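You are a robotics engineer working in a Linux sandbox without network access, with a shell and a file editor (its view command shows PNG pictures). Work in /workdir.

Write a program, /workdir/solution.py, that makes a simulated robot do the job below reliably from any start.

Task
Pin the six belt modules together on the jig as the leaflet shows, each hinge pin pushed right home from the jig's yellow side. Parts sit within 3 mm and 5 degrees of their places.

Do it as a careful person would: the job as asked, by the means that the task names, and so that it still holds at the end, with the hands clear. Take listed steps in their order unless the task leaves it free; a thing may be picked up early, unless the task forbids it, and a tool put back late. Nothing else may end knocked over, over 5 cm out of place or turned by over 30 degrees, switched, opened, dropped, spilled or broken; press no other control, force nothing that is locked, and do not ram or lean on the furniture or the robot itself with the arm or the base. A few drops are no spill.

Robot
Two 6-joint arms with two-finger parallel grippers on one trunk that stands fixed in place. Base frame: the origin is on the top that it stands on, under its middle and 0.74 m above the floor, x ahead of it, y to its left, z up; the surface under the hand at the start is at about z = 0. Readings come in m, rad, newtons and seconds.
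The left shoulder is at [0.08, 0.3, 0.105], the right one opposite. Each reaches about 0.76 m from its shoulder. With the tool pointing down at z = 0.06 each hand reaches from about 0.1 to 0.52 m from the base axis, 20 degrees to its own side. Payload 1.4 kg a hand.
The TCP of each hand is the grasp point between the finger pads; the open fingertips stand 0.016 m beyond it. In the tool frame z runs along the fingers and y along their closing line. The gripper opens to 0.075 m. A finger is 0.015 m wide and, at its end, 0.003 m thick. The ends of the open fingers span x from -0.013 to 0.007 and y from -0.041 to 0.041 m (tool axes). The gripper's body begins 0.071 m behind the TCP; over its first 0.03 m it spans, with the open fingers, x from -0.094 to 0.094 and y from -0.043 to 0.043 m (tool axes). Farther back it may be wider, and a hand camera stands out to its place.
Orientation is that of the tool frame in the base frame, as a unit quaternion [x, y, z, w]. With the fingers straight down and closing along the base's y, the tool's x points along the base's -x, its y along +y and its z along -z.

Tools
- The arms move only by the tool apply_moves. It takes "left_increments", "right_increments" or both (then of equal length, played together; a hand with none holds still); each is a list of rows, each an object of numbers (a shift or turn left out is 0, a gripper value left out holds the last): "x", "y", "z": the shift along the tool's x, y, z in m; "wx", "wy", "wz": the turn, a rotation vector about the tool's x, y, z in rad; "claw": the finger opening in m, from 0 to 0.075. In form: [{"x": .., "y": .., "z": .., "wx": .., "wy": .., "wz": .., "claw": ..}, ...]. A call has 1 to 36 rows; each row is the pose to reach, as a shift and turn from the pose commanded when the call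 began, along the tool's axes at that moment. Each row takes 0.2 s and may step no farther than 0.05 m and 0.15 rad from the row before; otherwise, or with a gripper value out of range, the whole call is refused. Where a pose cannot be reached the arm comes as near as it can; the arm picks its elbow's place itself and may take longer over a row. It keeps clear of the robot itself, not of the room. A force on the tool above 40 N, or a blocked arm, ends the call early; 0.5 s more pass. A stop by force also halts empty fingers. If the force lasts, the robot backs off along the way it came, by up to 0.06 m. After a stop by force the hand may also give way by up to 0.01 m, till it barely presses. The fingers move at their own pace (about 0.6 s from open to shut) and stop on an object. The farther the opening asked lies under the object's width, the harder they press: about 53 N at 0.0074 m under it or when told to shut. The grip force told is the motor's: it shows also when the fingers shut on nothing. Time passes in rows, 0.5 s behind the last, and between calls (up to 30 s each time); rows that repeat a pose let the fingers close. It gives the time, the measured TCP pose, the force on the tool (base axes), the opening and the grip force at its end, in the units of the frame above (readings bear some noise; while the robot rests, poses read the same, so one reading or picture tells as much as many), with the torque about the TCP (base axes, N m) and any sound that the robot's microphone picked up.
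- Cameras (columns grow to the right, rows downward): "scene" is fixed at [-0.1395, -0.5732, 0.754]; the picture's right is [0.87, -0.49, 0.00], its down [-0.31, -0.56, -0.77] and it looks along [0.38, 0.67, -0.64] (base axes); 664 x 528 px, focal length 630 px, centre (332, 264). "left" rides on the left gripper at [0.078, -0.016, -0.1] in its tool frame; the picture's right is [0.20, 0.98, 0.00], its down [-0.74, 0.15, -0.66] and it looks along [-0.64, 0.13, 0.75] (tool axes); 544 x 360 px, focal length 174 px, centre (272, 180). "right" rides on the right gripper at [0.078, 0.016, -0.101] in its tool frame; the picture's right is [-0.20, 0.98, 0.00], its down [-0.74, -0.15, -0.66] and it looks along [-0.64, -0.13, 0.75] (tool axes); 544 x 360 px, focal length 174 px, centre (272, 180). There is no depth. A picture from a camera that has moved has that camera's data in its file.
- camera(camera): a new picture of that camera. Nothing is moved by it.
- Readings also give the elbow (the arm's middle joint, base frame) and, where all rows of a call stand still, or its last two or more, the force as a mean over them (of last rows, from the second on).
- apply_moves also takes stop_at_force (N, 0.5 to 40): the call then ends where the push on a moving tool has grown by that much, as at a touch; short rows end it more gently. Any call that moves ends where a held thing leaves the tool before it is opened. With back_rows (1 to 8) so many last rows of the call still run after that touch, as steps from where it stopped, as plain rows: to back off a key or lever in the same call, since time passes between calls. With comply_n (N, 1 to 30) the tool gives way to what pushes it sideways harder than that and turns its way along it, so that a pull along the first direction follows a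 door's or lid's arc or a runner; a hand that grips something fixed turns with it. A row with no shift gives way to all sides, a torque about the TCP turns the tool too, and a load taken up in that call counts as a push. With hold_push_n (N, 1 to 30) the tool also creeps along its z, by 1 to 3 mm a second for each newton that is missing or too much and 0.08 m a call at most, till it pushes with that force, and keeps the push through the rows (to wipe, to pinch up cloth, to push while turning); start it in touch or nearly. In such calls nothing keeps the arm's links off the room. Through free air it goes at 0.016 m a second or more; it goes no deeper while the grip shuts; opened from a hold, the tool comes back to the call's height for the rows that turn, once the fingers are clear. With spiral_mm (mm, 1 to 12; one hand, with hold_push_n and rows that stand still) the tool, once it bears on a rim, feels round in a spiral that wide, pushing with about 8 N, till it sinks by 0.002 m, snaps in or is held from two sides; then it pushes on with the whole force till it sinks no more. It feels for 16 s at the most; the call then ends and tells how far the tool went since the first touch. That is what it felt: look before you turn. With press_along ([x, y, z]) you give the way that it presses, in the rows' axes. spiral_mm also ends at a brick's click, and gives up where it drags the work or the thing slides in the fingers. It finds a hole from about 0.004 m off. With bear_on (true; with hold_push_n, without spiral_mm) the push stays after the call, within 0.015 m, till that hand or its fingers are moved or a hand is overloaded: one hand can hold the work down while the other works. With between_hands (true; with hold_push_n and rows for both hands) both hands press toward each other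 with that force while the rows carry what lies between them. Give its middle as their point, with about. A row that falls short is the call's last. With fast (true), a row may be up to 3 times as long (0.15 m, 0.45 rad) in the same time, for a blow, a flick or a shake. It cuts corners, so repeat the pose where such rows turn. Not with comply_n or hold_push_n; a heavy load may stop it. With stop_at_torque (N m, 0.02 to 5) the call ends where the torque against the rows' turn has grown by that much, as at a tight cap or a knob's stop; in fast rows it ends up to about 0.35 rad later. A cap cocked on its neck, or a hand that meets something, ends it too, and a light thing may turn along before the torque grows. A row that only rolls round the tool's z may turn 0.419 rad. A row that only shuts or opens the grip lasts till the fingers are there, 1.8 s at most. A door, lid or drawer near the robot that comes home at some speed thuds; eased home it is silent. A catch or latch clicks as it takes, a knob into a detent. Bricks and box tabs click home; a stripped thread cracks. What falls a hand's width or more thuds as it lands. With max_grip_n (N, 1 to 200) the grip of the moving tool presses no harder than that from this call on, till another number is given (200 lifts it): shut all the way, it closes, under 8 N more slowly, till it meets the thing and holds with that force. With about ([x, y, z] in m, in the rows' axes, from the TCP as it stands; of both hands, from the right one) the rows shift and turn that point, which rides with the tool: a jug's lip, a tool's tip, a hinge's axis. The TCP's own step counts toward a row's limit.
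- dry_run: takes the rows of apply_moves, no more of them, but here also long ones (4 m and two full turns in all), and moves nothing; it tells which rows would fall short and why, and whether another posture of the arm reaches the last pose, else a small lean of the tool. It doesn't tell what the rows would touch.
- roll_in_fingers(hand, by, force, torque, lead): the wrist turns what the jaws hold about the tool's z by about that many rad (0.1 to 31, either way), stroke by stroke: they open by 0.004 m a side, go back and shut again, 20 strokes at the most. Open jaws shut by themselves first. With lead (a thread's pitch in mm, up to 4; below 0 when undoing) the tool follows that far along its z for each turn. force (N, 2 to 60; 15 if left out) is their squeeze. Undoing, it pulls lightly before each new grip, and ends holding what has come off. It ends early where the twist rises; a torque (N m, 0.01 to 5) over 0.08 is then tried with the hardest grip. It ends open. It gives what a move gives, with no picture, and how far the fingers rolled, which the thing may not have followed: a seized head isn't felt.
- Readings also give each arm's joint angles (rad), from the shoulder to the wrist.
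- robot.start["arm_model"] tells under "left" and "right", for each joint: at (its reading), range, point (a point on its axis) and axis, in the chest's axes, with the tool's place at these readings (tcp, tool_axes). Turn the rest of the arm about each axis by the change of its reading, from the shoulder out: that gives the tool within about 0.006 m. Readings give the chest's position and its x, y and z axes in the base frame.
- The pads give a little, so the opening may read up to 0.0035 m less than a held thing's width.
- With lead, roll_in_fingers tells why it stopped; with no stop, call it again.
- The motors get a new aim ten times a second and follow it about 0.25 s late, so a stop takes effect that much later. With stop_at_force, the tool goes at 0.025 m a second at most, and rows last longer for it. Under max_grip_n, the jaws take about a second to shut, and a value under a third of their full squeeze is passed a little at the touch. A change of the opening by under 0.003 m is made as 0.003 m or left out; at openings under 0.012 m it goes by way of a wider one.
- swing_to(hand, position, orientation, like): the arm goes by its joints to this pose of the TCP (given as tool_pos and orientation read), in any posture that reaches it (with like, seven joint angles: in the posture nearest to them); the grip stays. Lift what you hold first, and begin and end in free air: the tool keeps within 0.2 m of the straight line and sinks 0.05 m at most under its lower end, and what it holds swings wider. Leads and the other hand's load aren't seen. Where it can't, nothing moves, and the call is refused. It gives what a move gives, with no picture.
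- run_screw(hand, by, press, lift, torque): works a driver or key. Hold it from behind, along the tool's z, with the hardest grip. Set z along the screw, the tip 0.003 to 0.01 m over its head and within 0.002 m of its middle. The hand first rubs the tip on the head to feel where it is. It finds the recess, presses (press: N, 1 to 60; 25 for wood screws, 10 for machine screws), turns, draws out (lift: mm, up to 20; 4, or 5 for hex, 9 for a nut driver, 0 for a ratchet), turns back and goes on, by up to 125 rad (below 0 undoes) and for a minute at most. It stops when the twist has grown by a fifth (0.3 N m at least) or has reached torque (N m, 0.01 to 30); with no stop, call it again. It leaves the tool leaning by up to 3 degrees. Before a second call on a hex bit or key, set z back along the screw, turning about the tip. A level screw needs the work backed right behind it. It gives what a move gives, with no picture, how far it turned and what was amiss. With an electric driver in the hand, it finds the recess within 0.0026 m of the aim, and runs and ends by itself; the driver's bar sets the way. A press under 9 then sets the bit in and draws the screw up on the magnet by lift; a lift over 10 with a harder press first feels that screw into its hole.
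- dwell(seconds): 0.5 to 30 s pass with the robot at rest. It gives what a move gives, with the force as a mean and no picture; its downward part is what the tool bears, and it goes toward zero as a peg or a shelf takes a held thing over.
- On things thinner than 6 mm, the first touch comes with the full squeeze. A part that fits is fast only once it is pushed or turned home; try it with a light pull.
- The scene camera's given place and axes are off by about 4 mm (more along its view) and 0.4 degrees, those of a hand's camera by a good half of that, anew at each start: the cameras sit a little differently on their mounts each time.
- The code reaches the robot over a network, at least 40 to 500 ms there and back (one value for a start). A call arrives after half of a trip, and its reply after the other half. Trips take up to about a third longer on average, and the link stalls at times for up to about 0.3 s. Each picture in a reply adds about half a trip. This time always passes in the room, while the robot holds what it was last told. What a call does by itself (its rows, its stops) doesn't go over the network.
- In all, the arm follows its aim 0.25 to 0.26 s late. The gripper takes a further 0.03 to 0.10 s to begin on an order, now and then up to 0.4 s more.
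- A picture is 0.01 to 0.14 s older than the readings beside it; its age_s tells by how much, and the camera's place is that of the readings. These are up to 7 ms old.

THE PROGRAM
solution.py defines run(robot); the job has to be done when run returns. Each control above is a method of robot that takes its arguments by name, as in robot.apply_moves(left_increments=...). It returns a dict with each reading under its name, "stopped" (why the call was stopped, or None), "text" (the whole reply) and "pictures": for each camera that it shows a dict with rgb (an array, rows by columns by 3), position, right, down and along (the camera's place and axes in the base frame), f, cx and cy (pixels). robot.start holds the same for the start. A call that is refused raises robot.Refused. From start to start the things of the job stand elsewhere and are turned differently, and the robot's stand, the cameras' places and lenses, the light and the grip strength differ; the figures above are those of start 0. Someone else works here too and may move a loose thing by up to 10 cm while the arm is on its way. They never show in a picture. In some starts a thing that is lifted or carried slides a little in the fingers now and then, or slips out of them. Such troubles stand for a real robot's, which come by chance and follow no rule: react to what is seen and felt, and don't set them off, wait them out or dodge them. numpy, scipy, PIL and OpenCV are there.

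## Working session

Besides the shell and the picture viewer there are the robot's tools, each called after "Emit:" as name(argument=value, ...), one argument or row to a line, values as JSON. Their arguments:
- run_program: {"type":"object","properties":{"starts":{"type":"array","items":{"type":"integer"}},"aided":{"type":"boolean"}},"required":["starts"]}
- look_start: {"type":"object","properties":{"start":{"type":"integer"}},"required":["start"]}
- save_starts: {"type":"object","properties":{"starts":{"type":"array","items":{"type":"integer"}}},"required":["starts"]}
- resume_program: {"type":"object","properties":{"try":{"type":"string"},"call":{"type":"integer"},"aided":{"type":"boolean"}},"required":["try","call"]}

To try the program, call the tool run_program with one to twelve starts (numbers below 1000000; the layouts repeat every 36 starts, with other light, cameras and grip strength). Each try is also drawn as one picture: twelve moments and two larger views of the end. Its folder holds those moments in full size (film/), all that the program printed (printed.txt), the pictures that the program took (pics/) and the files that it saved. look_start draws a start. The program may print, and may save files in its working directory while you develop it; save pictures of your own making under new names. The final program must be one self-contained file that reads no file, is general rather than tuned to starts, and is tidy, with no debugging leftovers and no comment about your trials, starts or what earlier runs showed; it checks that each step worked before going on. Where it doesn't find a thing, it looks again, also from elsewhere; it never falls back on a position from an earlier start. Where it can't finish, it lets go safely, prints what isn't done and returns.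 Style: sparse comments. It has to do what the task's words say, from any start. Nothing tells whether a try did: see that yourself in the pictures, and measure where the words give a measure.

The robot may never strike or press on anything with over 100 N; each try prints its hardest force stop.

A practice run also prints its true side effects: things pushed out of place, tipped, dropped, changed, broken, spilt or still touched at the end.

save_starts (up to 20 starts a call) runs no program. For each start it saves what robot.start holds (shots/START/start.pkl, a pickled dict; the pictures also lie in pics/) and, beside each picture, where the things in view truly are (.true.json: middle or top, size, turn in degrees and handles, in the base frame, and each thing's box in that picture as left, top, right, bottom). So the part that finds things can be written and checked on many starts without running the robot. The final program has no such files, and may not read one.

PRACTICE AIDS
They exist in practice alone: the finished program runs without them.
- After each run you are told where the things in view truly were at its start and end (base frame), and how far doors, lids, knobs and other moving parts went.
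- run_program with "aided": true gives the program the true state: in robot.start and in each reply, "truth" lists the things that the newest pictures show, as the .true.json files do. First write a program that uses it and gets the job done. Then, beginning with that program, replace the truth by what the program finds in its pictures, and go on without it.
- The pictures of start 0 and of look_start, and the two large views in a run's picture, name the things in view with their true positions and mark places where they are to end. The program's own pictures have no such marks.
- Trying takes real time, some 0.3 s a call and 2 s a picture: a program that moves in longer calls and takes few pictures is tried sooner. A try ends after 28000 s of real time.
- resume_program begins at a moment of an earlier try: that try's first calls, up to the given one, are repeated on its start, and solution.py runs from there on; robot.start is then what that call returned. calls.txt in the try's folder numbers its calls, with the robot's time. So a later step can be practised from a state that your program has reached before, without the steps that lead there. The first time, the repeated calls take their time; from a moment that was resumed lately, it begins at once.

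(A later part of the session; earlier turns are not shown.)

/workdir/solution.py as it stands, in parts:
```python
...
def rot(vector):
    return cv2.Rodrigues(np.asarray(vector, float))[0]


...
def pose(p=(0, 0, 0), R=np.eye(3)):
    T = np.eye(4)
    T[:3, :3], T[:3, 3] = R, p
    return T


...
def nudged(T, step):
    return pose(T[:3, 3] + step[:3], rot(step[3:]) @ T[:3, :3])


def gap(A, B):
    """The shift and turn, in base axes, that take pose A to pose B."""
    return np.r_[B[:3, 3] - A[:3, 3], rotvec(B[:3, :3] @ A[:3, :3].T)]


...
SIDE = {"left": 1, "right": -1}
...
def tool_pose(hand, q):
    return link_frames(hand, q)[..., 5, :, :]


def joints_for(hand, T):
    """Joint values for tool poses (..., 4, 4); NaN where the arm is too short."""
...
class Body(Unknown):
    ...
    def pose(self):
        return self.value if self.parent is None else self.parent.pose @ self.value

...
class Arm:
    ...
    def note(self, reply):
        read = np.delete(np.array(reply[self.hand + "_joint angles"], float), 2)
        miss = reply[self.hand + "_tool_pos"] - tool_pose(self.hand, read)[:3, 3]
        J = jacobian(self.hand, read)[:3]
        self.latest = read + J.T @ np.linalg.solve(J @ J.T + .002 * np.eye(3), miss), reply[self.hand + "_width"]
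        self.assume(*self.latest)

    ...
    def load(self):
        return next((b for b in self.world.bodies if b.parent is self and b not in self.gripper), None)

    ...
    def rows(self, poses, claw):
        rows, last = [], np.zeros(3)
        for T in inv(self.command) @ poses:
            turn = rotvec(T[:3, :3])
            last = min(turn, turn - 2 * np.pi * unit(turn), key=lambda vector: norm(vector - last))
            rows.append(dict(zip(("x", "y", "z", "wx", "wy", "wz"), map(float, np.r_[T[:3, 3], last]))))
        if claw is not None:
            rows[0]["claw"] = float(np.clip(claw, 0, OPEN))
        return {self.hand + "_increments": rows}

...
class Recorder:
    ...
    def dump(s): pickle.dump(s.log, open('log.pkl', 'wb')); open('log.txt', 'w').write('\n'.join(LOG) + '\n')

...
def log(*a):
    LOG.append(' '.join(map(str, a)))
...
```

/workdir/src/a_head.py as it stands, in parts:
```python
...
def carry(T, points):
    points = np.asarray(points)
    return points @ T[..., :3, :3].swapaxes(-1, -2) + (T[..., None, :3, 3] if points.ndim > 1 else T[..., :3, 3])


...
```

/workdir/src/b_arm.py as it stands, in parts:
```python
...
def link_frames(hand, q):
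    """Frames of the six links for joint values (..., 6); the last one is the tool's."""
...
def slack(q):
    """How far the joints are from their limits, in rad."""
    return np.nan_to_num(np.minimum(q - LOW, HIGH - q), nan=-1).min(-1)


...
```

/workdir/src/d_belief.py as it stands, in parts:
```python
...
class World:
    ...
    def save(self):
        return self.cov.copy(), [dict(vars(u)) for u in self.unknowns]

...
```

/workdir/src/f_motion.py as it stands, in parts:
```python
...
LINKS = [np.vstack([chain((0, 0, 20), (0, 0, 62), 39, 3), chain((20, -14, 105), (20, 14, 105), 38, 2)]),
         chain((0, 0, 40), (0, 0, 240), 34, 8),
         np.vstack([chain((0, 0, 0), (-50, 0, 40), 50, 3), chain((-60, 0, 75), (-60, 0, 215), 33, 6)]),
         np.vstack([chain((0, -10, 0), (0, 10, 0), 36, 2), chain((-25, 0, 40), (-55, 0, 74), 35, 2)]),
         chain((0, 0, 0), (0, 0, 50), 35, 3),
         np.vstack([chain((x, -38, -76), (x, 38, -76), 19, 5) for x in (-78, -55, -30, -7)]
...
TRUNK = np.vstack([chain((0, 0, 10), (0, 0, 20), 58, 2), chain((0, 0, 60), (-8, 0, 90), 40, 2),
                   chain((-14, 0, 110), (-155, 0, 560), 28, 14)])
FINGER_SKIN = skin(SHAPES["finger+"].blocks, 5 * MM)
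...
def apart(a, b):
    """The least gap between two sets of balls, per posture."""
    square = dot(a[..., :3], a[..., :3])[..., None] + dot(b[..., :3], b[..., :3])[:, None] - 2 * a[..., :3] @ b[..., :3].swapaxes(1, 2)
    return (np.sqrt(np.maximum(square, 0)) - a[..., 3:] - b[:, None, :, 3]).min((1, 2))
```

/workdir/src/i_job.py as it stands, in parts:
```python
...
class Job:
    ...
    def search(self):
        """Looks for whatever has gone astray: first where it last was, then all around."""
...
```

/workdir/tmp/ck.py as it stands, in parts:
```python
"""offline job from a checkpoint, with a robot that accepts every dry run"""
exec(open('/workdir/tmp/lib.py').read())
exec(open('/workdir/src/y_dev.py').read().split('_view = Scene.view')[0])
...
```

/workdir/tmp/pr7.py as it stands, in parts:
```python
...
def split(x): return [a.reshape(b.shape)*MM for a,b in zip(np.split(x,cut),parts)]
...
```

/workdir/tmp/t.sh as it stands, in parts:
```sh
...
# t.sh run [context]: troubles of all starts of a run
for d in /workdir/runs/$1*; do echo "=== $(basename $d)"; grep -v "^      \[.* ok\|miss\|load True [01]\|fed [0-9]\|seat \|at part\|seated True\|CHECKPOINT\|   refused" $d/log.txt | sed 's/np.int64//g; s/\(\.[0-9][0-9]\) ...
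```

Emit:
run_program(
  starts=[233,216,219,235,227,230],
  aided=true,
)

```text
start 233: the program ran to its end; ended at 1316 s after 605 calls; force stops 0; side effects: none; picture: runs/026_start233/film.png
truly, at the start (base frame, m): belt module middle [0.183, 0.461, 0.008], turned -4.0 degrees; flight module middle [0.557, 0.561, 0.022], turned -47.0 degrees; belt module middle [0.377, 0.527, 0.008], turned -173.0 degrees; belt module middle [0.257, 0.491, 0.008], turned -88.0 degrees; flight module middle [0.126, 0.67, 0.022], turned -137.0 degrees; belt module middle [0.461, 0.626, 0.008], turned -119.0 degrees; hinge pin middle [0.267, 0.047, 0.021], turned -90.0 degrees; hinge pin middle [0.267, 0.002, 0.021], turned -90.0 degrees; hinge pin middle [0.267, -0.039, 0.021], turned -90.0 degrees; hinge pin middle [0.267, -0.084, 0.021], turned -90.0 degrees; hinge pin middle [0.267, -0.125, 0.021], turned -90.0 degrees; leaflet middle [0.455, 0.215, 0.133], turned -78.0 degrees
truly, at the end (base frame, m): belt module middle [0.255, 0.345, 0.044], turned -88.0 degrees; flight module middle [0.255, 0.193, 0.058], turned 92.0 degrees; belt module middle [0.255, 0.231, 0.044], turned 91.0 degrees; belt module middle [0.255, 0.269, 0.044], turned 91.0 degrees; flight module middle [0.255, 0.307, 0.058], turned 90.0 degrees; belt module middle [0.255, 0.155, 0.044], turned 90.0 degrees; hinge pin middle [0.25, 0.174, 0.044], turned -89.0 degrees; hinge pin middle [0.25, 0.288, 0.044], turned -89.0 degrees; hinge pin middle [0.25, 0.326, 0.044], turned -89.0 degrees; hinge pin middle [0.25, 0.25, 0.044], turned -89.0 degrees; hinge pin middle [0.25, 0.212, 0.044], turned -89.0 degrees
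The belt is pinned.
troubles 3 calls 606

start 216: the program ran to its end; ended at 1406 s after 2931 calls; force stops 0; side effects: none; picture: runs/026_start216/film.png
truly, at the start (base frame, m): belt module middle [0.175, 0.423, 0.008], turned -173.0 degrees; flight module middle [0.296, 0.485, 0.022], turned -102.0 degrees; belt module middle [0.293, 0.366, 0.008], turned -65.0 degrees; flight module middle [0.034, 0.626, 0.022], turned 70.0 degrees; belt module middle [0.327, 0.648, 0.008], turned 112.0 degrees; hinge pin middle [0.217, -0.003, 0.021], turned -90.0 degrees; hinge pin middle [0.217, -0.048, 0.021], turned -90.0 degrees; hinge pin middle [0.217, -0.089, 0.021], turned -90.0 degrees; hinge pin middle [0.217, -0.134, 0.021], turned -90.0 degrees; hinge pin middle [0.217, -0.175, 0.021], turned -90.0 degrees; leaflet middle [0.462, 0.191, 0.133], turned -84.0 degrees
truly, at the end (base frame, m): belt module middle [0.205, 0.105, 0.044], turned 90.0 degrees; flight module middle [0.205, 0.143, 0.058], turned 92.0 degrees; belt module middle [0.205, 0.295, 0.044], turned 90.0 degrees; belt module middle [0.205, 0.219, 0.045], turned 90.0 degrees; flight module middle [0.205, 0.257, 0.058], turned -89.0 degrees; belt module middle [0.205, 0.181, 0.044], turned -90.0 degrees; hinge pin middle [0.2, 0.124, 0.044], turned -89.0 degrees; hinge pin middle [0.295, 0.081, 0.005], turned 136.0 degrees; hinge pin middle [0.165, 0.237, 0.042], turned -88.0 degrees; hinge pin middle [0.163, 0.201, 0.041], turned -84.0 degrees; hinge pin middle [0.217, -0.175, 0.021], turned -90.0 degrees
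Not done: pin 1 is not home; pin 2 is not home; pin 3 is not home; pin 4 is not home
troubles 24 calls 2932

start 219: the program ran to its end; ended at 1567 s after 1710 calls; force stops 0; side effects: none; picture: runs/026_start219/film.png
truly, at the start (base frame, m): belt module middle [0.115, -0.134, 0.008], turned -116.0 degrees; flight module middle [0.253, 0.104, 0.022], turned -89.0 degrees; belt module middle [0.304, -0.12, 0.008], turned -137.0 degrees; belt module middle [0.273, -0.01, 0.008], turned -171.0 degrees; flight module middle [0.135, 0.163, 0.022], turned 179.0 degrees; belt module middle [0.368, 0.107, 0.008], turned 17.0 degrees; hinge pin middle [0.217, -0.403, 0.021], turned -90.0 degrees; hinge pin middle [0.217, -0.448, 0.021], turned -90.0 degrees; hinge pin middle [0.217, -0.489, 0.021], turned -90.0 degrees; hinge pin middle [0.217, -0.534, 0.021], turned -90.0 degrees; hinge pin middle [0.217, -0.575, 0.021], turned -90.0 degrees; leaflet middle [0.503, -0.192, 0.133], turned -86.0 degrees
truly, at the end (base frame, m): belt module middle [0.205, -0.295, 0.044], turned -91.0 degrees; flight module middle [0.205, -0.143, 0.058], turned -89.0 degrees; belt module middle [0.205, -0.181, 0.044], turned -89.0 degrees; flight module middle [0.205, -0.257, 0.058], turned -89.0 degrees; belt module middle [0.205, -0.219, 0.044], turned 92.0 degrees; hinge pin middle [0.2, -0.2, 0.044], turned -89.0 degrees; hinge pin middle [0.307, -0.163, 0.005], turned -135.0 degrees; hinge pin middle [0.2, -0.238, 0.044], turned -89.0 degrees
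Not done: pin 5 is not home
troubles 9 calls 1711

start 235: the program ran to its end; ended at 1442 s after 1803 calls; force stops 0; side effects: belt pin is still touched; picture: runs/026_start235/film.png
truly, at the start (base frame, m): belt module middle [0.216, -0.009, 0.008], turned 138.0 degrees; flight module middle [0.109, -0.021, 0.022], turned 142.0 degrees; belt module middle [0.331, -0.056, 0.008], turned -5.0 degrees; belt module middle [0.048, 0.111, 0.008], turned 170.0 degrees; flight module middle [0.317, 0.085, 0.022], turned 26.0 degrees; belt module middle [0.31, 0.239, 0.008], turned -18.0 degrees; hinge pin middle [0.217, -0.453, 0.021], turned -90.0 degrees; hinge pin middle [0.217, -0.498, 0.021], turned -90.0 degrees; hinge pin middle [0.217, -0.539, 0.021], turned -90.0 degrees; hinge pin middle [0.217, -0.584, 0.021], turned -90.0 degrees; hinge pin middle [0.217, -0.625, 0.021], turned -90.0 degrees; leaflet middle [0.501, -0.299, 0.133], turned -95.0 degrees
truly, at the end (base frame, m): belt module middle [0.205, -0.155, 0.044], turned 90.0 degrees; flight module middle [0.205, -0.307, 0.058], turned 89.0 degrees; belt module middle [0.205, -0.231, 0.044], turned 92.0 degrees; belt module middle [0.205, -0.269, 0.044], turned 90.0 degrees; flight module middle [0.205, -0.193, 0.058], turned 90.0 degrees; belt module middle [0.205, -0.345, 0.044], turned 91.0 degrees; hinge pin middle [0.217, -0.453, 0.021], turned -90.0 degrees; hinge pin middle [0.217, -0.498, 0.021], turned -90.0 degrees; hinge pin middle [0.217, -0.539, 0.021], turned -90.0 degrees; hinge pin middle [0.2, -0.25, 0.044], turned -89.0 degrees; hinge pin middle [0.314, 0.38, 0.239], turned 111.0 degrees
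Not done: pin 4 is not home; pin 5 is not home; pin 2 is not home; pin 1 is not home
troubles 12 calls 1804

start 227: the program ran to its end; ended at 305 s after 137 calls; force stops 0; side effects: none; picture: runs/026_start227/film.png
truly, at the start (base frame, m): belt module middle [0.033, -0.113, 0.008], turned -111.0 degrees; flight module middle [0.282, 0.097, 0.022], turned 160.0 degrees; belt module middle [0.252, -0.011, 0.008], turned 165.0 degrees; belt module middle [0.144, 0.008, 0.008], turned -81.0 degrees; flight module middle [0.131, 0.203, 0.022], turned -59.0 degrees; belt module middle [0.439, 0.175, 0.008], turned 118.0 degrees; hinge pin middle [0.167, -0.403, 0.021], turned -90.0 degrees; hinge pin middle [0.167, -0.448, 0.021], turned -90.0 degrees; hinge pin middle [0.167, -0.489, 0.021], turned -90.0 degrees; hinge pin middle [0.167, -0.534, 0.021], turned -90.0 degrees; hinge pin middle [0.167, -0.575, 0.021], turned -90.0 degrees
truly, at the end (base frame, m): belt module middle [0.033, -0.113, 0.008], turned -111.0 degrees; flight module middle [0.155, -0.143, 0.058], turned 90.0 degrees; belt module middle [0.155, -0.105, 0.044], turned 90.0 degrees; belt module middle [0.155, -0.219, 0.044], turned -90.0 degrees; flight module middle [0.131, 0.203, 0.022], turned -59.0 degrees; belt module middle [0.155, -0.181, 0.044], turned 90.0 degrees; hinge pin middle [0.167, -0.403, 0.021], turned -90.0 degrees; hinge pin middle [0.167, -0.448, 0.021], turned -90.0 degrees; hinge pin middle [0.167, -0.489, 0.021], turned -90.0 degrees; hinge pin middle [0.167, -0.534, 0.021], turned -90.0 degrees; hinge pin middle [0.167, -0.575, 0.021], turned -90.0 degrees
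Not done: module 5 is not on the jig; module 6 is not on the jig; pin 5 is not home; pin 4 is not home; pin 3 is not home; pin 2 is not home; pin 1 is not home
troubles 4 calls 138

start 230: the program ran to its end; ended at 408 s after 204 calls; force stops 0; side effects: none; picture: runs/026_start230/film.png
truly, at the start (base frame, m): belt module middle [-0.009, 0.414, 0.008], turned -54.0 degrees; flight module middle [0.329, 0.511, 0.022], turned 165.0 degrees; belt module middle [0.247, 0.398, 0.008], turned -37.0 degrees; belt module middle [0.191, 0.596, 0.008], turned -12.0 degrees; flight module middle [0.049, 0.609, 0.022], turned 58.0 degrees; belt module middle [0.411, 0.631, 0.008], turned -84.0 degrees; hinge pin middle [0.167, 0.047, 0.021], turned -90.0 degrees; hinge pin middle [0.167, 0.002, 0.021], turned -90.0 degrees; hinge pin middle [0.167, -0.039, 0.021], turned -90.0 degrees; hinge pin middle [0.167, -0.084, 0.021], turned -90.0 degrees; hinge pin middle [0.167, -0.125, 0.021], turned -90.0 degrees; leaflet middle [0.447, 0.218, 0.133], turned -83.0 degrees
truly, at the end (base frame, m): belt module middle [0.155, 0.155, 0.044], turned 90.0 degrees; flight module middle [0.329, 0.511, 0.022], turned 165.0 degrees; belt module middle [0.155, 0.345, 0.044], turned -90.0 degrees; belt module middle [0.155, 0.231, 0.044], turned -90.0 degrees; flight module middle [0.155, 0.193, 0.058], turned -90.0 degrees; belt module middle [0.411, 0.631, 0.008], turned -84.0 degrees; hinge pin middle [0.167, 0.047, 0.021], turned -90.0 degrees; hinge pin middle [0.167, 0.002, 0.021], turned -90.0 degrees; hinge pin middle [0.167, -0.039, 0.021], turned -90.0 degrees; hinge pin middle [0.167, -0.084, 0.021], turned -90.0 degrees; hinge pin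 middle [0.167, -0.125, 0.021], turned -90.0 degrees
Not done: module 2 is not on the jig; module 3 is not on the jig; pin 2 is not home; pin 1 is not home; pin 3 is not home; pin 4 is not home; pin 5 is not home
troubles 8 calls 205
```

```bash
cd /workdir; ls runs/020*/ runs/019*/ | head -30; ls -t tmp | head -60 | tr '\n' ' '; tail -40 runs/020*/solution.py | cut -c1-220
```

```text
runs/019_start13/:
calls.txt
film
film.png
pics
printed.txt
probe.pkl
solution.py

runs/020_start13/:
calls.txt
film
film.png
log.pkl
log.txt
pics
printed.txt
solution.py
p6.py e3.py p5.py e2.py p4.py a.png b1.png p3.py p2.py p1.py e1.py d3.py ck.py t.sh v.py cr.py rk.py zz.py keep.py rd.py sc6.py tb.py fp.py ed.py o1 o2 pq3.py cf.pkl pq2.py dry.pkl pq.py z_plan.py t4.py pr7.py pr6.py pr5.py col.py pr4.py pr3.py pr2.py pr.py z_run_main.py t3.py sl.py tr.py w.py t2.py t1.py b.png lug.py f17.py fm.py fe.py z_pin.py j2.py j1.py lib.py s1.py g1.py d2.py LOG = []
def log(*a):
    LOG.append(' '.join(map(str, a)))
def checkpoint(job, name):
    r = job.scene.robot; n = len(r.log) - 1 + r.offset
    pickle.dump((n, state_of(job.scene)), open(f'ck_{n}.pkl', 'wb')); log('CHECKPOINT', name, n)
def resumed(robot, run, name):
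    log = pickle.load(open(f'/workdir/runs/{run}/log.pkl', 'rb'))
    start = dict(log[0][2]); start['pictures'] = {c: {**p, 'rgb': cv2.imdecode(p['rgb'], 1)} for c, p in start['pictures'].items()}
    n, st = pickle.load(open(f'/workdir/runs/{run}/ck_{name}.pkl', 'rb'))[:2]
    class R:
        def __getattr__(s, k): return getattr(robot, k)
    r = R(); r.start = start
    rec = Recorder(r); rec.offset = n
    job = Job(rec); set_state(job.scene, st)
    return rec, job

def run(robot):
    robot = Recorder(robot); job = Job(robot); sc = job.scene; P = job.planner
    try:
        for arm in sc.arms:
            arm.go([arm.q - [0, .15, 0, 0, 0, 0], lookout(arm.q[0])])
        for arm in sc.arms: arm.go(arm.route(PARKED, OPEN), .25)
        for jx, jy in JIGS:
            sc.jig.put(level(jx, jy, 0), np.zeros(6)); sc.rack.put(level(jx + .0154, jy - .289, 0), np.zeros(6))
            for p, c in zip(sc.pins, CRADLES): p.put(pose(c), np.zeros(6), sc.rack)
            for k, m in enumerate(sc.modules): m.put(seat(k), np.zeros(6), sc.jig)
            log('JIG', jx, jy)
            for n in np.argsort([norm(carry(sc.jig.pose, y * Y) - BASES).min() for y in HINGES]):
                t, c = _time.time(), len(robot.log)
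                pushes = [P.pushing(n, out) for out in LET_GO]
                log('H', n, ' '.join(f'{a and a.hand[0]}{c:.1f}' for c, a, k in pushes), 'calls', len(robot.log) - c)
                prices = np.array([15 * out + p[0] / 2 for out, p in zip(LET_GO, pushes)])
                try:
                    plan = P.carry_plan([p for p in sc.pins if p.parent is sc.rack], lambda g: P.feeding(n, g, prices), set())
                    plan.part.put(inv(sc.jig.pose) @ sc.hinge(n), np.zeros(6), sc.jig)
                except Trouble as e: log('NO', e)
                log('T', round(_time.time() - t), len(robot.log) - c)
    finally: robot.dump()
JIGS=[(.255,-.05),(.255,-.2),(.255,.25),(.205,-.2),(.205,-.25),(.205,.2),(.155,-.2)]
```

```bash
cd /workdir && for s in 216 219 235; do echo == $s; grep -v "^      \[\|miss\|load True [01]\|fed [0-9]\|seat \|at part\|seated True\|width" runs/026_start$s/log.txt | sed 's/np.int64//g; s/\(\.[0-9][0-9]\)[0-9]*/\1/g; s/hand out of reach, approached as far as the arm can//' | awk '/refused/{n++; next} {if(n) print "   ("n" refused)"; n=0; print}' | sed -n '/CHECKPOINT pin/,$p' | grep -v CHECKPOINT | cut -c1-140 | head -48; done
```

```text
== 216
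   (27 refused)
TROUBLE pin 1 is not home no hand can bring a part to its place
   (27 refused)
TROUBLE pin 1 is not home no hand can bring a part to its place
   (515 refused)
PLAN 4 [215.6 -89.7  20.7] left 11.32 turn 3 grip 63 variant 40 rest None []
   fed to 33.96
   pin out 34.01 0.98 [ 0.1 -0.5 -3.3]
   (36 refused)
TROUBLE pin 2 is not home no hand can get behind a pin
   (36 refused)
TROUBLE pin 2 is not home no hand can get behind a pin
PLAN 4 [216.6 -48.1  20.9] right 0.29 turn 3 grip 14 variant 9 rest None []
   !! 1925 apply_moves None {'right ': "row 1 (row 1: the arm would meet the robot's body; short by 0.00 m and 0.0 rad)"}
TROUBLE pin 3 is not home the right arm was stopped: out of reach
   (152 refused)
PLAN 4 [ 290.8 -408.4  230.7] right 9.14 turn 0 grip 0 variant 1 rest [300.   78.8   0. ] [(1, 0, 72), (1, 23, 72)]
   (484 refused)
PLAN 4 [ 210.9 -135.6   20.6] right 5.53 turn 3 grip 42 variant 39 rest None []
   fed to 35.97
   pin out 37.45 0.98 [ 0.2  0.6 -5.4]
   (12 refused)
PUSH 2 right 1.1 lean 20 roll 30 yaw 0
   !! 2680 apply_moves None {'right ': "row 2 (row 2: the arm would meet the robot's body; short by 0.01 m and 0.0 rad)"}
TROUBLE pin 3 is not home the right arm was stopped: out of reach
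   (9 refused)
PUSH 2 right 1.19 lean 20 roll 30 yaw 0
   !! 2693 apply_moves None {'right ': "row 1 (row 1: the arm would meet the robot's body; short by 0.00 m and 0.0 rad)"}
TROUBLE pin 3 is not home the right arm was stopped: out of reach
   (14 refused)
PUSH 2 right 1.76 lean 20 roll 30 yaw 0
   !! 2711 apply_moves None {'right ': "row 1 (row 1: the arm would meet the robot's body; short by 0.01 m and 0.0 rad)"}
TROUBLE pin 3 is not home the right arm was stopped: out of reach
   (14 refused)
PUSH 2 right 2.1 lean 20 roll 30 yaw 0
   !! 2729 apply_moves None {'right ': "row 1 (row 1: the arm would meet the robot's body; short by 0.00 m and 0.0 rad)"}
TROUBLE pin 3 is not home the right arm was stopped: out of reach
   (2 refused)
PUSH 2 right 1.27 lean 20 roll 30 yaw 0
   !! 2735 apply_moves None {'right ': "row 1 (row 1: the arm would meet the robot's body; short by 0.01 m and 0.0 rad)"}
TROUBLE pin 3 is not home the right arm was stopped: out of reach
   (6 refused)
PUSH 2 right 1.45 lean 20 roll 30 yaw 0
   !! 2745 apply_moves None {'right ': "row 1 (row 1: the arm would meet the robot's body; short by 0.00 m and 0.0 rad)"}
TROUBLE pin 3 is not home the right arm was stopped: out of reach
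   (22 refused)
PUSH 2 right 3.36 lean 20 roll 30 yaw 0
   !! 2773 apply_moves None {'right ': "row 1 (row 1: the arm would meet the robot's body; short by 0.01 m and 0.0 rad)"}
== 219
   (32 refused)
TROUBLE pin 5 is not home no hand can bring a part to its place
   (32 refused)
TROUBLE pin 5 is not home no hand can bring a part to its place
   (205 refused)
PLAN 4 [ 229.9 -571.8   20.5] right 8.38 turn 3 grip 14 variant 0 rest [250.   43.6   0. ] [(0, 0, 62), (0, 20, 62)]
   (168 refused)
PLAN 4 [250.1  43.5   4.5] left 7.39 turn 3 grip 62 variant 20 rest None []
   fed to 27.93
   pin out 28.70 0.99 [ 0.  -0.3 -1.2]
   (23 refused)
PUSH 3 right 2.91 lean -10 roll 0 yaw 90
   pushed [  2.8   0.7  -0.2   2.1 -17.5   0. ]
   pin out -0.28 0.98 [ 0.  -0.1 -0.2]
   (8 refused)
PLAN 4 [ 228.7 -485.2   20.6] right 2.0 turn 3 grip 3 variant 4 rest None []
   !! 1403 apply_moves None {'right ': "row 3 (row 3: the arm would meet the robot's body; short by 0.00 m and 0.01 rad)"}
TROUBLE pin 3 is not home the right arm was stopped: out of reach
   (11 refused)
PLAN 4 [  84.3 -615.7  242.5] right 2.37 turn 0 grip 0 variant 19 rest None []
   !! 1423 apply_moves None {'right ': "row 2 (row 2: the arm would meet the robot's body; short by 0.00 m and 0.0 rad)"}
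TROUBLE pin 3 is not home the right arm was stopped: out of reach
   (4 refused)
PLAN 4 [  85.3 -614.1  244. ] right 2.66 turn 0 grip 0 variant 4 rest None []
   !! 1436 apply_moves None {'right ': "row 2 (row 2: the arm would meet the robot's body; short by 0.00 m and 0.0 rad)"}
TROUBLE pin 3 is not home the right arm was stopped: out of reach
   (2 refused)
PLAN 4 [  85.4 -614.1  246.2] right 2.21 turn 0 grip 0 variant 19 rest None []
   !! 1448 apply_moves None {'right ': "row 2 (row 2: the arm would meet the robot's body; short by 0.00 m and 0.0 rad)"}
TROUBLE pin 3 is not home the right arm was stopped: out of reach
   (3 refused)
PLAN 4 [  84.7 -614.8  242.4] right 3.03 turn 0 grip 0 variant 5 rest None []
   !! 1460 apply_moves None {'right ': "row 2 (row 2: the arm would meet the robot's body; short by 0.00 m and 0.01 rad)"}
TROUBLE pin 3 is not home the right arm was stopped: out of reach
   (5 refused)
PLAN 4 [  82.3 -613.8  243.8] right 2.08 turn 0 grip 0 variant 19 rest None []
   !! 1476 apply_moves None {'right ': "row 3 (row 3: the arm would meet the robot's body; short by 0.00 m and 0.01 rad)"}
TROUBLE pin 3 is not home the right arm was stopped: out of reach
   (4 refused)
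PLAN 4 [  85.  -618.   242.2] right 4.03 turn 0 grip 0 variant 5 rest None []
   load True 2.66
TROUBLE pin 3 is not home a part is not in the fingers as it was
   (8 refused)
PLAN 4 [  84.1 -617.9  241.5] right 5.4 turn 0 grip 0 variant 0 rest [ 350.  -196.5    0. ] [(1, 0, 23), (1, 5, 23)]
   (6 refused)
PLAN 4 [ 227.6 -443.7   20.6] right 3.79 turn 3 grip 2 variant 4 rest None []
   fed to 21.21
   pin out 21.88 0.99 [ 0.  -0.1 -1. ]
== 235
   (5 refused)
TROUBLE pin 4 is not home no hand can bring a part to its place
   (5 refused)
TROUBLE pin 4 is not home no hand can bring a part to its place
   (18 refused)
TROUBLE pin 5 is not home no hand can bring a part to its place
   (18 refused)
TROUBLE pin 5 is not home no hand can bring a part to its place
   (4 refused)
PLAN 4 [ 220.7 -628.    20.7] right 6.41 turn 3 grip 14 variant 0 rest [ 350.  -192.5    0. ] [(0, 0, 22), (0, 3, 22)]
   (5 refused)
PLAN 4 [ 221.3 -586.4   20.9] right 5.21 turn 3 grip 14 variant 0 rest [300.  -72.6   0. ] [(0, 0, 23), (0, 4, 23)]
   (3 refused)
PLAN 4 [300.  -72.6   4.5] left 4.2 turn 3 grip 23 variant 4 rest None []
   !! 393 apply_moves None {'left ': "row 1 (row 1: the arm would meet the robot's body; short by 0.00 m and 0.01 rad)"}
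TROUBLE pin 3 is not home the left arm was stopped: out of reach
   !! 394 apply_moves None {'left ': "row 1 (row 1: the arm would meet the robot's body; short by 0.00 m and 0.0 rad)"}
   !! 395 apply_moves None {'left ': "row 1 (row 1: the arm would meet the robot's body; short by 0.01 m and 0.0 rad)"}
   !! 396 apply_moves None {'left ': "row 1 (row 1: the arm would meet the robot's body; short by 0.01 m and 0.0 rad)"}
   (134 refused)
PLAN 4 [ 150.6 -251.8   54.5] left 9.65 turn 0 grip 0 variant 0 rest [350.  -13.1   0. ] [(0, 0, 63), (0, 34, 63)]
   (124 refused)
PLAN 4 [350.  -13.2   4.5] left 8.88 turn 3 grip 62 variant 20 rest None []
   fed to 30.80
   pin out 31.16 0.99 [ 0.1 -1.5 -2.5]
   (5 refused)
PUSH 2 left 2.61 lean 20 roll -30 yaw 0
   pushed [ 17.1   1.7  -0.3   3.8 -41.5  44.4]
   pin out 3.72 0.87 [ 0.  -0.2  0. ]
TROUBLE pin 3 is not home a pin does not go home
   (1 refused)
PUSH 2 left 1.39 lean 0 roll -45 yaw 180
   pushed [-0.4 -0.3  0.3  1.   3.5 -3.6]
   pin out -1.06 0.94 [ 0.  -0.3 -0.1]
   (9 refused)
PLAN 4 [ 350.1 -192.5    4.5] left 2.71 turn 3 grip 20 variant 4 rest None []
   !! 1071 apply_moves None {'left ': "row 2 (row 2: the arm would meet the robot's body; short by 0.00 m and 0.01 rad)"}
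TROUBLE pin 2 is not home the left arm was stopped: out of reach
   (306 refused)
PLAN 4 [360.6 386.4 223. ] left 7.59 turn 0 grip 0 variant 0 rest [250.   46.6   0. ] [(0, 0, 75), (0, 34, 75)]
   (330 refused)
PLAN 4 [249.9  46.5   4.5] left 6.74 turn 3 grip 73 variant 35 rest None []
   load True 2.08
   load False 0.0
   swung True [   0.1    0.    -3.8    0.  1188.4    0. ]
TROUBLE pin 2 is not home a part is not in the fingers as it was
TROUBLE pin 2 is not home no hand can bring a part to its place
   (1 refused)
```

```bash
cd /workdir && cat > tmp/dr.py <<'EOF'
exec(open('/workdir/tmp/lib.py').read())
import collections
def rowT(r): return pose([r.get(k,0) for k in 'xyz'],rot([r.get(k,0) for k in ('wx','wy','wz')]))
out=[];texts=[]
for d in sorted(glob.glob('/workdir/runs/02[0-9]_*')):
    if not os.path.exists(d+'/log.pkl'): continue
    if 'RESUME = (' in open(d+'/solution.py').read(): continue
    L=pickle.load(open(d+'/log.pkl','rb')); r0=L[0][2]
    def rd(r,h): return np.delete(np.array(r[h+'_joint angles'],float),2)
    read={h:rd(r0,h) for h in SIDE}; wid={h:r0[h+'_width'] for h in SIDE}
    cmd={h:tool_pose(h,read[h]) for h in SIDE}
    for n,(name,k,r) in enumerate(L[1:],1):
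        if name=='camera' and 'state' in k:
            for h,a in zip(SIDE,k['state']['arms']): cmd[h]=a[2]
        if name not in('apply_moves','dry_run'): continue
        key=next(x for x in k if x.endswith('_increments')); h=key.split('_')[0]; o='left' if h=='right' else 'right'; rows=k[key]
        Ts=cmd[h]@np.array([rowT(x) for x in rows])
        if name=='apply_moves':
            for hh in SIDE: read[hh]=rd(r,hh); wid[hh]=r[hh+'_width']
            cmd[h]=Ts[-1]
            qs=joints_for(h,Ts)
            if len(rows)>12 and (np.diff(np.sign(np.diff(qs[-9:-1,1])))!=0).all(): cmd[h]=nudged(cmd[h],.35*gap(cmd[h],tool_pose(h,read[h])))
            if r.get('stopped') or any('out of reach' in x for x in r): cmd[h]=tool_pose(h,read[h])
        else:
            out.append(dict(run=d[-12:],n=n,hand=h,qs=joints_for(h,Ts),other=read[o].copy(),start=read[h].copy(),claw=rows[0].get('claw',wid[h]),wid=wid[h],owid=wid[o],text=r['text']))
pickle.dump(out,open('/workdir/tmp/dry2.pkl','wb')); print(len(out))
C=collections.Counter(re.sub(r'\d+(\.\d+)?','#',o['text'])[:330] for o in out)
for t,c in C.most_common(9): print(c,t,'\n')
EOF
OMP_NUM_THREADS=1 python3 tmp/dr.py
```

```text
Traceback (most recent call last):
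  File "/workdir/tmp/dr.py", line 6, in <module>
    if not os.path.exists(d+'/log.pkl'): continue
           ^^
NameError: name 'os' is not defined. Did you forget to import 'os'?
```

```bash
cd /workdir && sed -i 's/^import collections/import collections,os/' tmp/dr.py && OMP_NUM_THREADS=1 python3 tmp/dr.py
```

```text
15373
1923 every row is in reach 

692 left hand would fall short: row #, #, #, # (row #: the arm would meet the robot's body; short by # m and # rad; another posture of the arm reaches the last pose) 

446 right hand would fall short: row #, #, #, # (row #: the arm would meet the other arm; short by # m and # rad; another posture of the arm reaches the last pose) 

409 left hand would fall short: row #, #, # (row #: the arm would meet the robot's body; short by # m and # rad; another posture of the arm reaches the last pose) 

387 left hand would fall short: row #, # (row #: the arm would meet the robot's body; short by # m and # rad; another posture of the arm reaches the last pose) 

374 right hand would fall short: row #, #, #, #, # (row #: the arm would meet the robot's body; short by # m and # rad; another posture of the arm reaches the last pose) 

363 right hand would fall short: row #, #, #, # (row #: the arm would meet the robot's body; short by # m and # rad; another posture of the arm reaches the last pose) 

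319 right hand would fall short: row #, #, # (row #: the arm would meet the robot's body; short by # m and # rad; another posture of the arm reaches the last pose) 

310 left hand would fall short: row #, #, #, # (row #: the arm would meet the other arm; short by # m and # rad; another posture of the arm reaches the last pose) 
```

```bash
cd /workdir && cat > tmp/dr2.py <<'EOF'
exec(open('/workdir/tmp/lib.py').read())
import collections
D=pickle.load(open('/workdir/tmp/dry2.pkl','rb'))
C=collections.Counter(); S=[]
for i,o in enumerate(D):
    t=o['text']; m=re.search(r"fall short: rows? ([\d, ]+)(.*?)\(row (\d+): (.*?);\s*short by ([\d.]+) m and ([\d.]+) rad",t)
    bad=[]; why=''
    if m:
        bad=[int(x)-1 for x in re.findall(r'\d+',m[1])]; why=m[4]; C[why,m[2],int(m[3])-1==bad[0]]+=1
    elif 'every row' not in t: C[t[:80]]+=1; continue
    code={"the arm would meet the robot's body":1,"the arm would meet the other arm":2}.get(why,3)
    for j,q in enumerate(o['qs']):
        if np.isnan(q).any(): continue
        lab=0 if j not in bad else code if j==bad[0] else 4
        after=bool(bad) and j>bad[0]
        S.append(np.r_[q,o['other'],o['claw'],o['wid'],SIDE[o['hand']],lab,after,float(m[5]) if lab in(1,2) else 0,float(m[6]) if lab in (1,2) else 0,i,j])
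S=np.array(S); np.save('/workdir/tmp/S.npy',S); print(C); print(S.shape,collections.Counter(map(tuple,S[:,15:17].astype(int).tolist())))
print(max(len(re.findall(r'\d+',re.search(r"short: rows? ([\d, ]+)",o['text'])[1])) for o in D if 'short:' in o['text']))
print(np.unique((S[:,6:12]*3).round(),axis=0).shape)
EOF
OMP_NUM_THREADS=1 python3 tmp/dr2.py
```

```text
Counter({("the arm would meet the robot's body", '', True): 6025, ('joint 4 at its end (1 is at the shoulder)', '', True): 2539, ('the arm would meet the other arm', '', True): 2363, ('joint 6 at its end (1 is at the shoulder)', '', True): 1820, ('joint 4, 6 at its end (1 is at the shoulder)', '', True): 676, ("the arm can't take that pose from this posture", '', True): 27})
(390348, 21) Counter({(0, 0): 229267, (4, 1): 112356, (0, 1): 35275, (1, 0): 6025, (3, 0): 5062, (2, 0): 2363})
26
(14, 6)
```

```bash
cd /workdir && cat > tmp/dr3.py <<'EOF'
exec(open('/workdir/tmp/lib.py').read())
import collections
np.set_printoptions(precision=3,suppress=True,linewidth=200)
S=np.load('/workdir/tmp/S.npy'); D=pickle.load(open('/workdir/tmp/dry2.pkl','rb'))
lab,after=S[:,15],S[:,16]
print('slack lab3',np.percentile(slack(S[lab==3,:6]),[0,5,25,50,75,95,100]))
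print('slack ok',np.percentile(slack(S[(lab==0)&(after==0),:6]),[0,.1,1,5,25]))
A=S[(lab==0)&(after==0)]; print(A[:,:6].min(0),A[:,:6].max(0))
print(collections.Counter(D[int(i)]['run'] for i in S[lab==3,19]))
print(collections.Counter(S[lab==3,20].astype(int).tolist()).most_common(8))
for s in S[lab==3][::700]:
    o=D[int(s[19])]; j=int(s[20]); print(o['run'],j,len(o['qs']),o['qs'][j-1],o['qs'][j],o['text'][-130:-60])
print(np.unique((S[:,6:12]*3).round()/3,axis=0,return_counts=True))
EOF
OMP_NUM_THREADS=1 python3 tmp/dr3.py
```

```text
slack lab3 [-1.565  0.101  0.173  0.367  0.667  0.805  1.025]
slack ok [-1.35   0.015  0.029  0.065  0.126]
[-2.875 -1.436  0.43  -0.869  0.767 -2.019] [2.817 1.169 2.682 2.886 2.378 3.128]
Counter({'/020_start13': 5058, '026_start219': 4})
[(11, 1024), (5, 940), (12, 802), (10, 559), (6, 447), (18, 253), (8, 251), (13, 235)]
/020_start13 5 13 [ 0.602  0.607  0.935  1.337  1.397 -1.349] [ 0.922  0.799  0.748  1.32   1.362 -1.619] ow 6: joint 4 at its end (1 is at the shoulder); short by 0.131 m and 
/020_start13 17 27 [ 1.381  0.297  1.802 -0.196  2.106 -1.244] [ 1.46   0.382  1.806 -0.227  2.13  -1.306] d; no clear posture reaches the last pose from here; it does with the 
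/020_start13 8 20 [ 0.747 -0.035  1.894  1.196  1.675 -1.303] [ 0.855 -0.009  1.893  1.181  1.681 -1.378] ow 9: joint 6 at its end (1 is at the shoulder); short by 0.015 m and 
/020_start13 5 13 [ 0.839  0.015  1.97   1.352  1.869 -1.118] [ 1.208  0.087  1.99   1.339  1.928 -1.341] ow 6: joint 6 at its end (1 is at the shoulder); short by 0.033 m and 
/020_start13 6 20 [ 0.703 -0.455  2.161  1.433  1.464 -1.028] [ 0.988 -0.473  2.21   1.435  1.447 -1.199] no clear posture reaches the last pose from here; it does with the too
/020_start13 5 13 [ 0.944 -0.472  2.258  1.3    1.571 -1.013] [ 1.334 -0.497  2.336  1.276  1.571 -1.215] d; no clear posture reaches the last pose from here; it does with the 
/020_start13 5 23 [ 1.166 -0.447  2.239  1.328  1.641 -0.798] [ 1.6   -0.467  2.312  1.309  1.655 -0.956] ow 6: joint 6 at its end (1 is at the shoulder); short by 0.025 m and 
/020_start13 11 30 [ 0.738 -0.313  2.042  1.4    1.297 -1.305] [ 0.895 -0.303  2.061  1.392  1.285 -1.424]  no clear posture reaches the last pose from here; it does with the to
(array([[-1.667, -0.   ,  1.333,  1.333,  1.667, -0.   ],
       [-1.667,  0.   ,  1.333,  1.667,  1.333,  0.   ],
       [-1.667,  0.   ,  1.333,  1.667,  1.667, -0.   ],
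       [-1.333, -0.333,  2.   ,  1.333,  1.667,  0.   ],
       [-1.333, -0.   ,  1.333,  1.333,  1.333, -0.   ],
       [-1.333,  0.   ,  1.333,  1.333,  1.667,  0.   ],
       [-1.333,  0.   ,  1.333,  1.667,  1.333, -0.   ],
       [-1.333, -0.   ,  1.333,  1.667,  1.667,  0.   ],
       [-1.   , -0.333,  2.   ,  1.333,  1.667,  0.   ],
       [-0.667, -0.   ,  1.333,  1.333,  1.667, -0.   ],
       [-0.667,  0.   ,  1.333,  1.667,  1.667, -0.   ],
       [-0.333,  0.   ,  1.333,  1.333,  1.667,  0.   ],
       [-0.333, -0.   ,  1.333,  1.667,  1.667,  0.   ],
       [ 0.   , -0.333,  2.   ,  1.333,  1.667,  0.   ]]), array([  3507,  22663,  70920,     16,    143,   5952,     92,  36504, 220119,    859,    368,  21533,   7369,    303]))
```

```bash
cd /workdir && cat > tmp/dr4.py <<'EOF'
exec(open('/workdir/tmp/lib.py').read())
import collections
np.set_printoptions(precision=0,suppress=True,linewidth=200)
S=np.load('/workdir/tmp/S.npy'); D=pickle.load(open('/workdir/tmp/dry2.pkl','rb'))
lab,after,idx=S[:,15],S[:,16],S[:,19].astype(int)
dirty=np.zeros(len(D),bool); dirty[idx[lab==3]]=True; dirty[idx[(slack(S[:,:6])<0)&(after==0)]]=True
keep=~dirty[idx]&(after==0); S=S[keep]
key=np.c_[(S[:,:12]*250).round(),S[:,12]*500,S[:,15]].round(); S=S[np.unique(key,axis=0,return_index=True)[1]]
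print(len(S),collections.Counter(S[:,15].tolist()))
def balls(q,hand='left'):
    F=link_frames(hand,q); return [np.concatenate([carry(F[:,k],b[:,:3]*[1,SIDE[hand],1]),np.broadcast_to(b[:,3:],(len(q),len(b),1))],-1) for k,b in enumerate(LINKS)],F
names=[];G=[]
for part in np.array_split(S,len(S)//2000+1):
    B,F=balls(part[:,:6]); O,_=balls(part[:,6:12],'right')
    fs=FINGER_SKIN[::3]
    fin=np.concatenate([(fs[None]+part[:,12,None,None]/2*Y)*[1,s,1] for s in (1,-1)],1)
    fin=np.einsum('nij,nkj->nki',F[:,5,:3,:3],fin)+F[:,5,None,:3,3]; fin=np.concatenate([fin,0*fin[...,:1]],-1)
    tip=np.r_[fs[:,2],fs[:,2]]>-.013
    M=dict(tip=fin[:,tip],fing=fin[:,~tip],palm=B[5][:,:20],cam=B[5][:,20:],l5=B[4],l4=B[3],fore=B[2])
    Fx=dict(base=B[0][:,:3],tur=B[0][:,3:],upper=B[1],trunk=TRUNK[None],obase=O[0][:,:3],otur=O[0][:,3:],oupper=O[1],orest=np.concatenate(O[2:],1))
    G.append(np.array([[apart(a,b) for b in Fx.values()] for a in M.values()]).transpose(2,0,1))
G=np.concatenate(G); G[:,6,2]=1; np.savez('/workdir/tmp/G.npz',S=S,G=G)
lab=S[:,15]; print(list(M),list(Fx))
lo=np.percentile(G[lab==0],.02,axis=0); print(lo*1e3)
for l in (1,2):
    E=(G[lab==l]-np.minimum(lo,.05)).reshape((lab==l).sum(),-1); print(l,np.bincount(E.argmin(1),minlength=56).reshape(7,8),np.percentile(E.min(1),[5,25,50,75,95])*1e3,sep='\n')
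EOF
OMP_NUM_THREADS=1 python3 tmp/dr4.py
```

```text
116313 Counter({0.0: 112180, 1.0: 3099, 2.0: 1034})
['tip', 'fing', 'palm', 'cam', 'l5', 'l4', 'fore'] ['base', 'tur', 'upper', 'trunk', 'obase', 'otur', 'oupper', 'orest']
[[  30.   15.   42.   47.   23.   16.   27.   84.]
 [  37.   12.   31.   48.   32.   24.   33.   73.]
 [  54.   20.   24.   35.   38.   27.   11.   47.]
 [  56.   16.   11.   20.   32.   25.    8.   56.]
 [  99.   61.   68.   35.   79.   67.   48.   66.]
 [ 163.  121.  109.   14.  104.   72.   18.   20.]
 [ 172.  127. 1000.   21.  193.  170.   92.   75.]]
1
[[ 70  78 190   0 591   0   0   0]
 [  0   6 104   2 368   1   4   0]
 [  6 263 789  45 181  36  73   0]
 [  0   3  36  18   0   0   0   0]
 [  0   8   0  29   0   0  14   0]
 [  0   0   0  66   0   3  40   0]
 [  0   0   0  75   0   0   0   0]]
[-5.  3.  9. 14. 26.]
2
[[  0   0   0   0 265  57  14   0]
 [  0   0   0   0  92  82 136   0]
 [  0   0   0   0   5  52 171   3]
 [  0   0   0   0   0   6   8   0]
 [  0   0   0   1   0   0  11   0]
 [  0   0   0   0   0   0  96  34]
 [  0   0   0   1   0   0   0   0]]
[-12.  -4.   1.   7.  15.]
```

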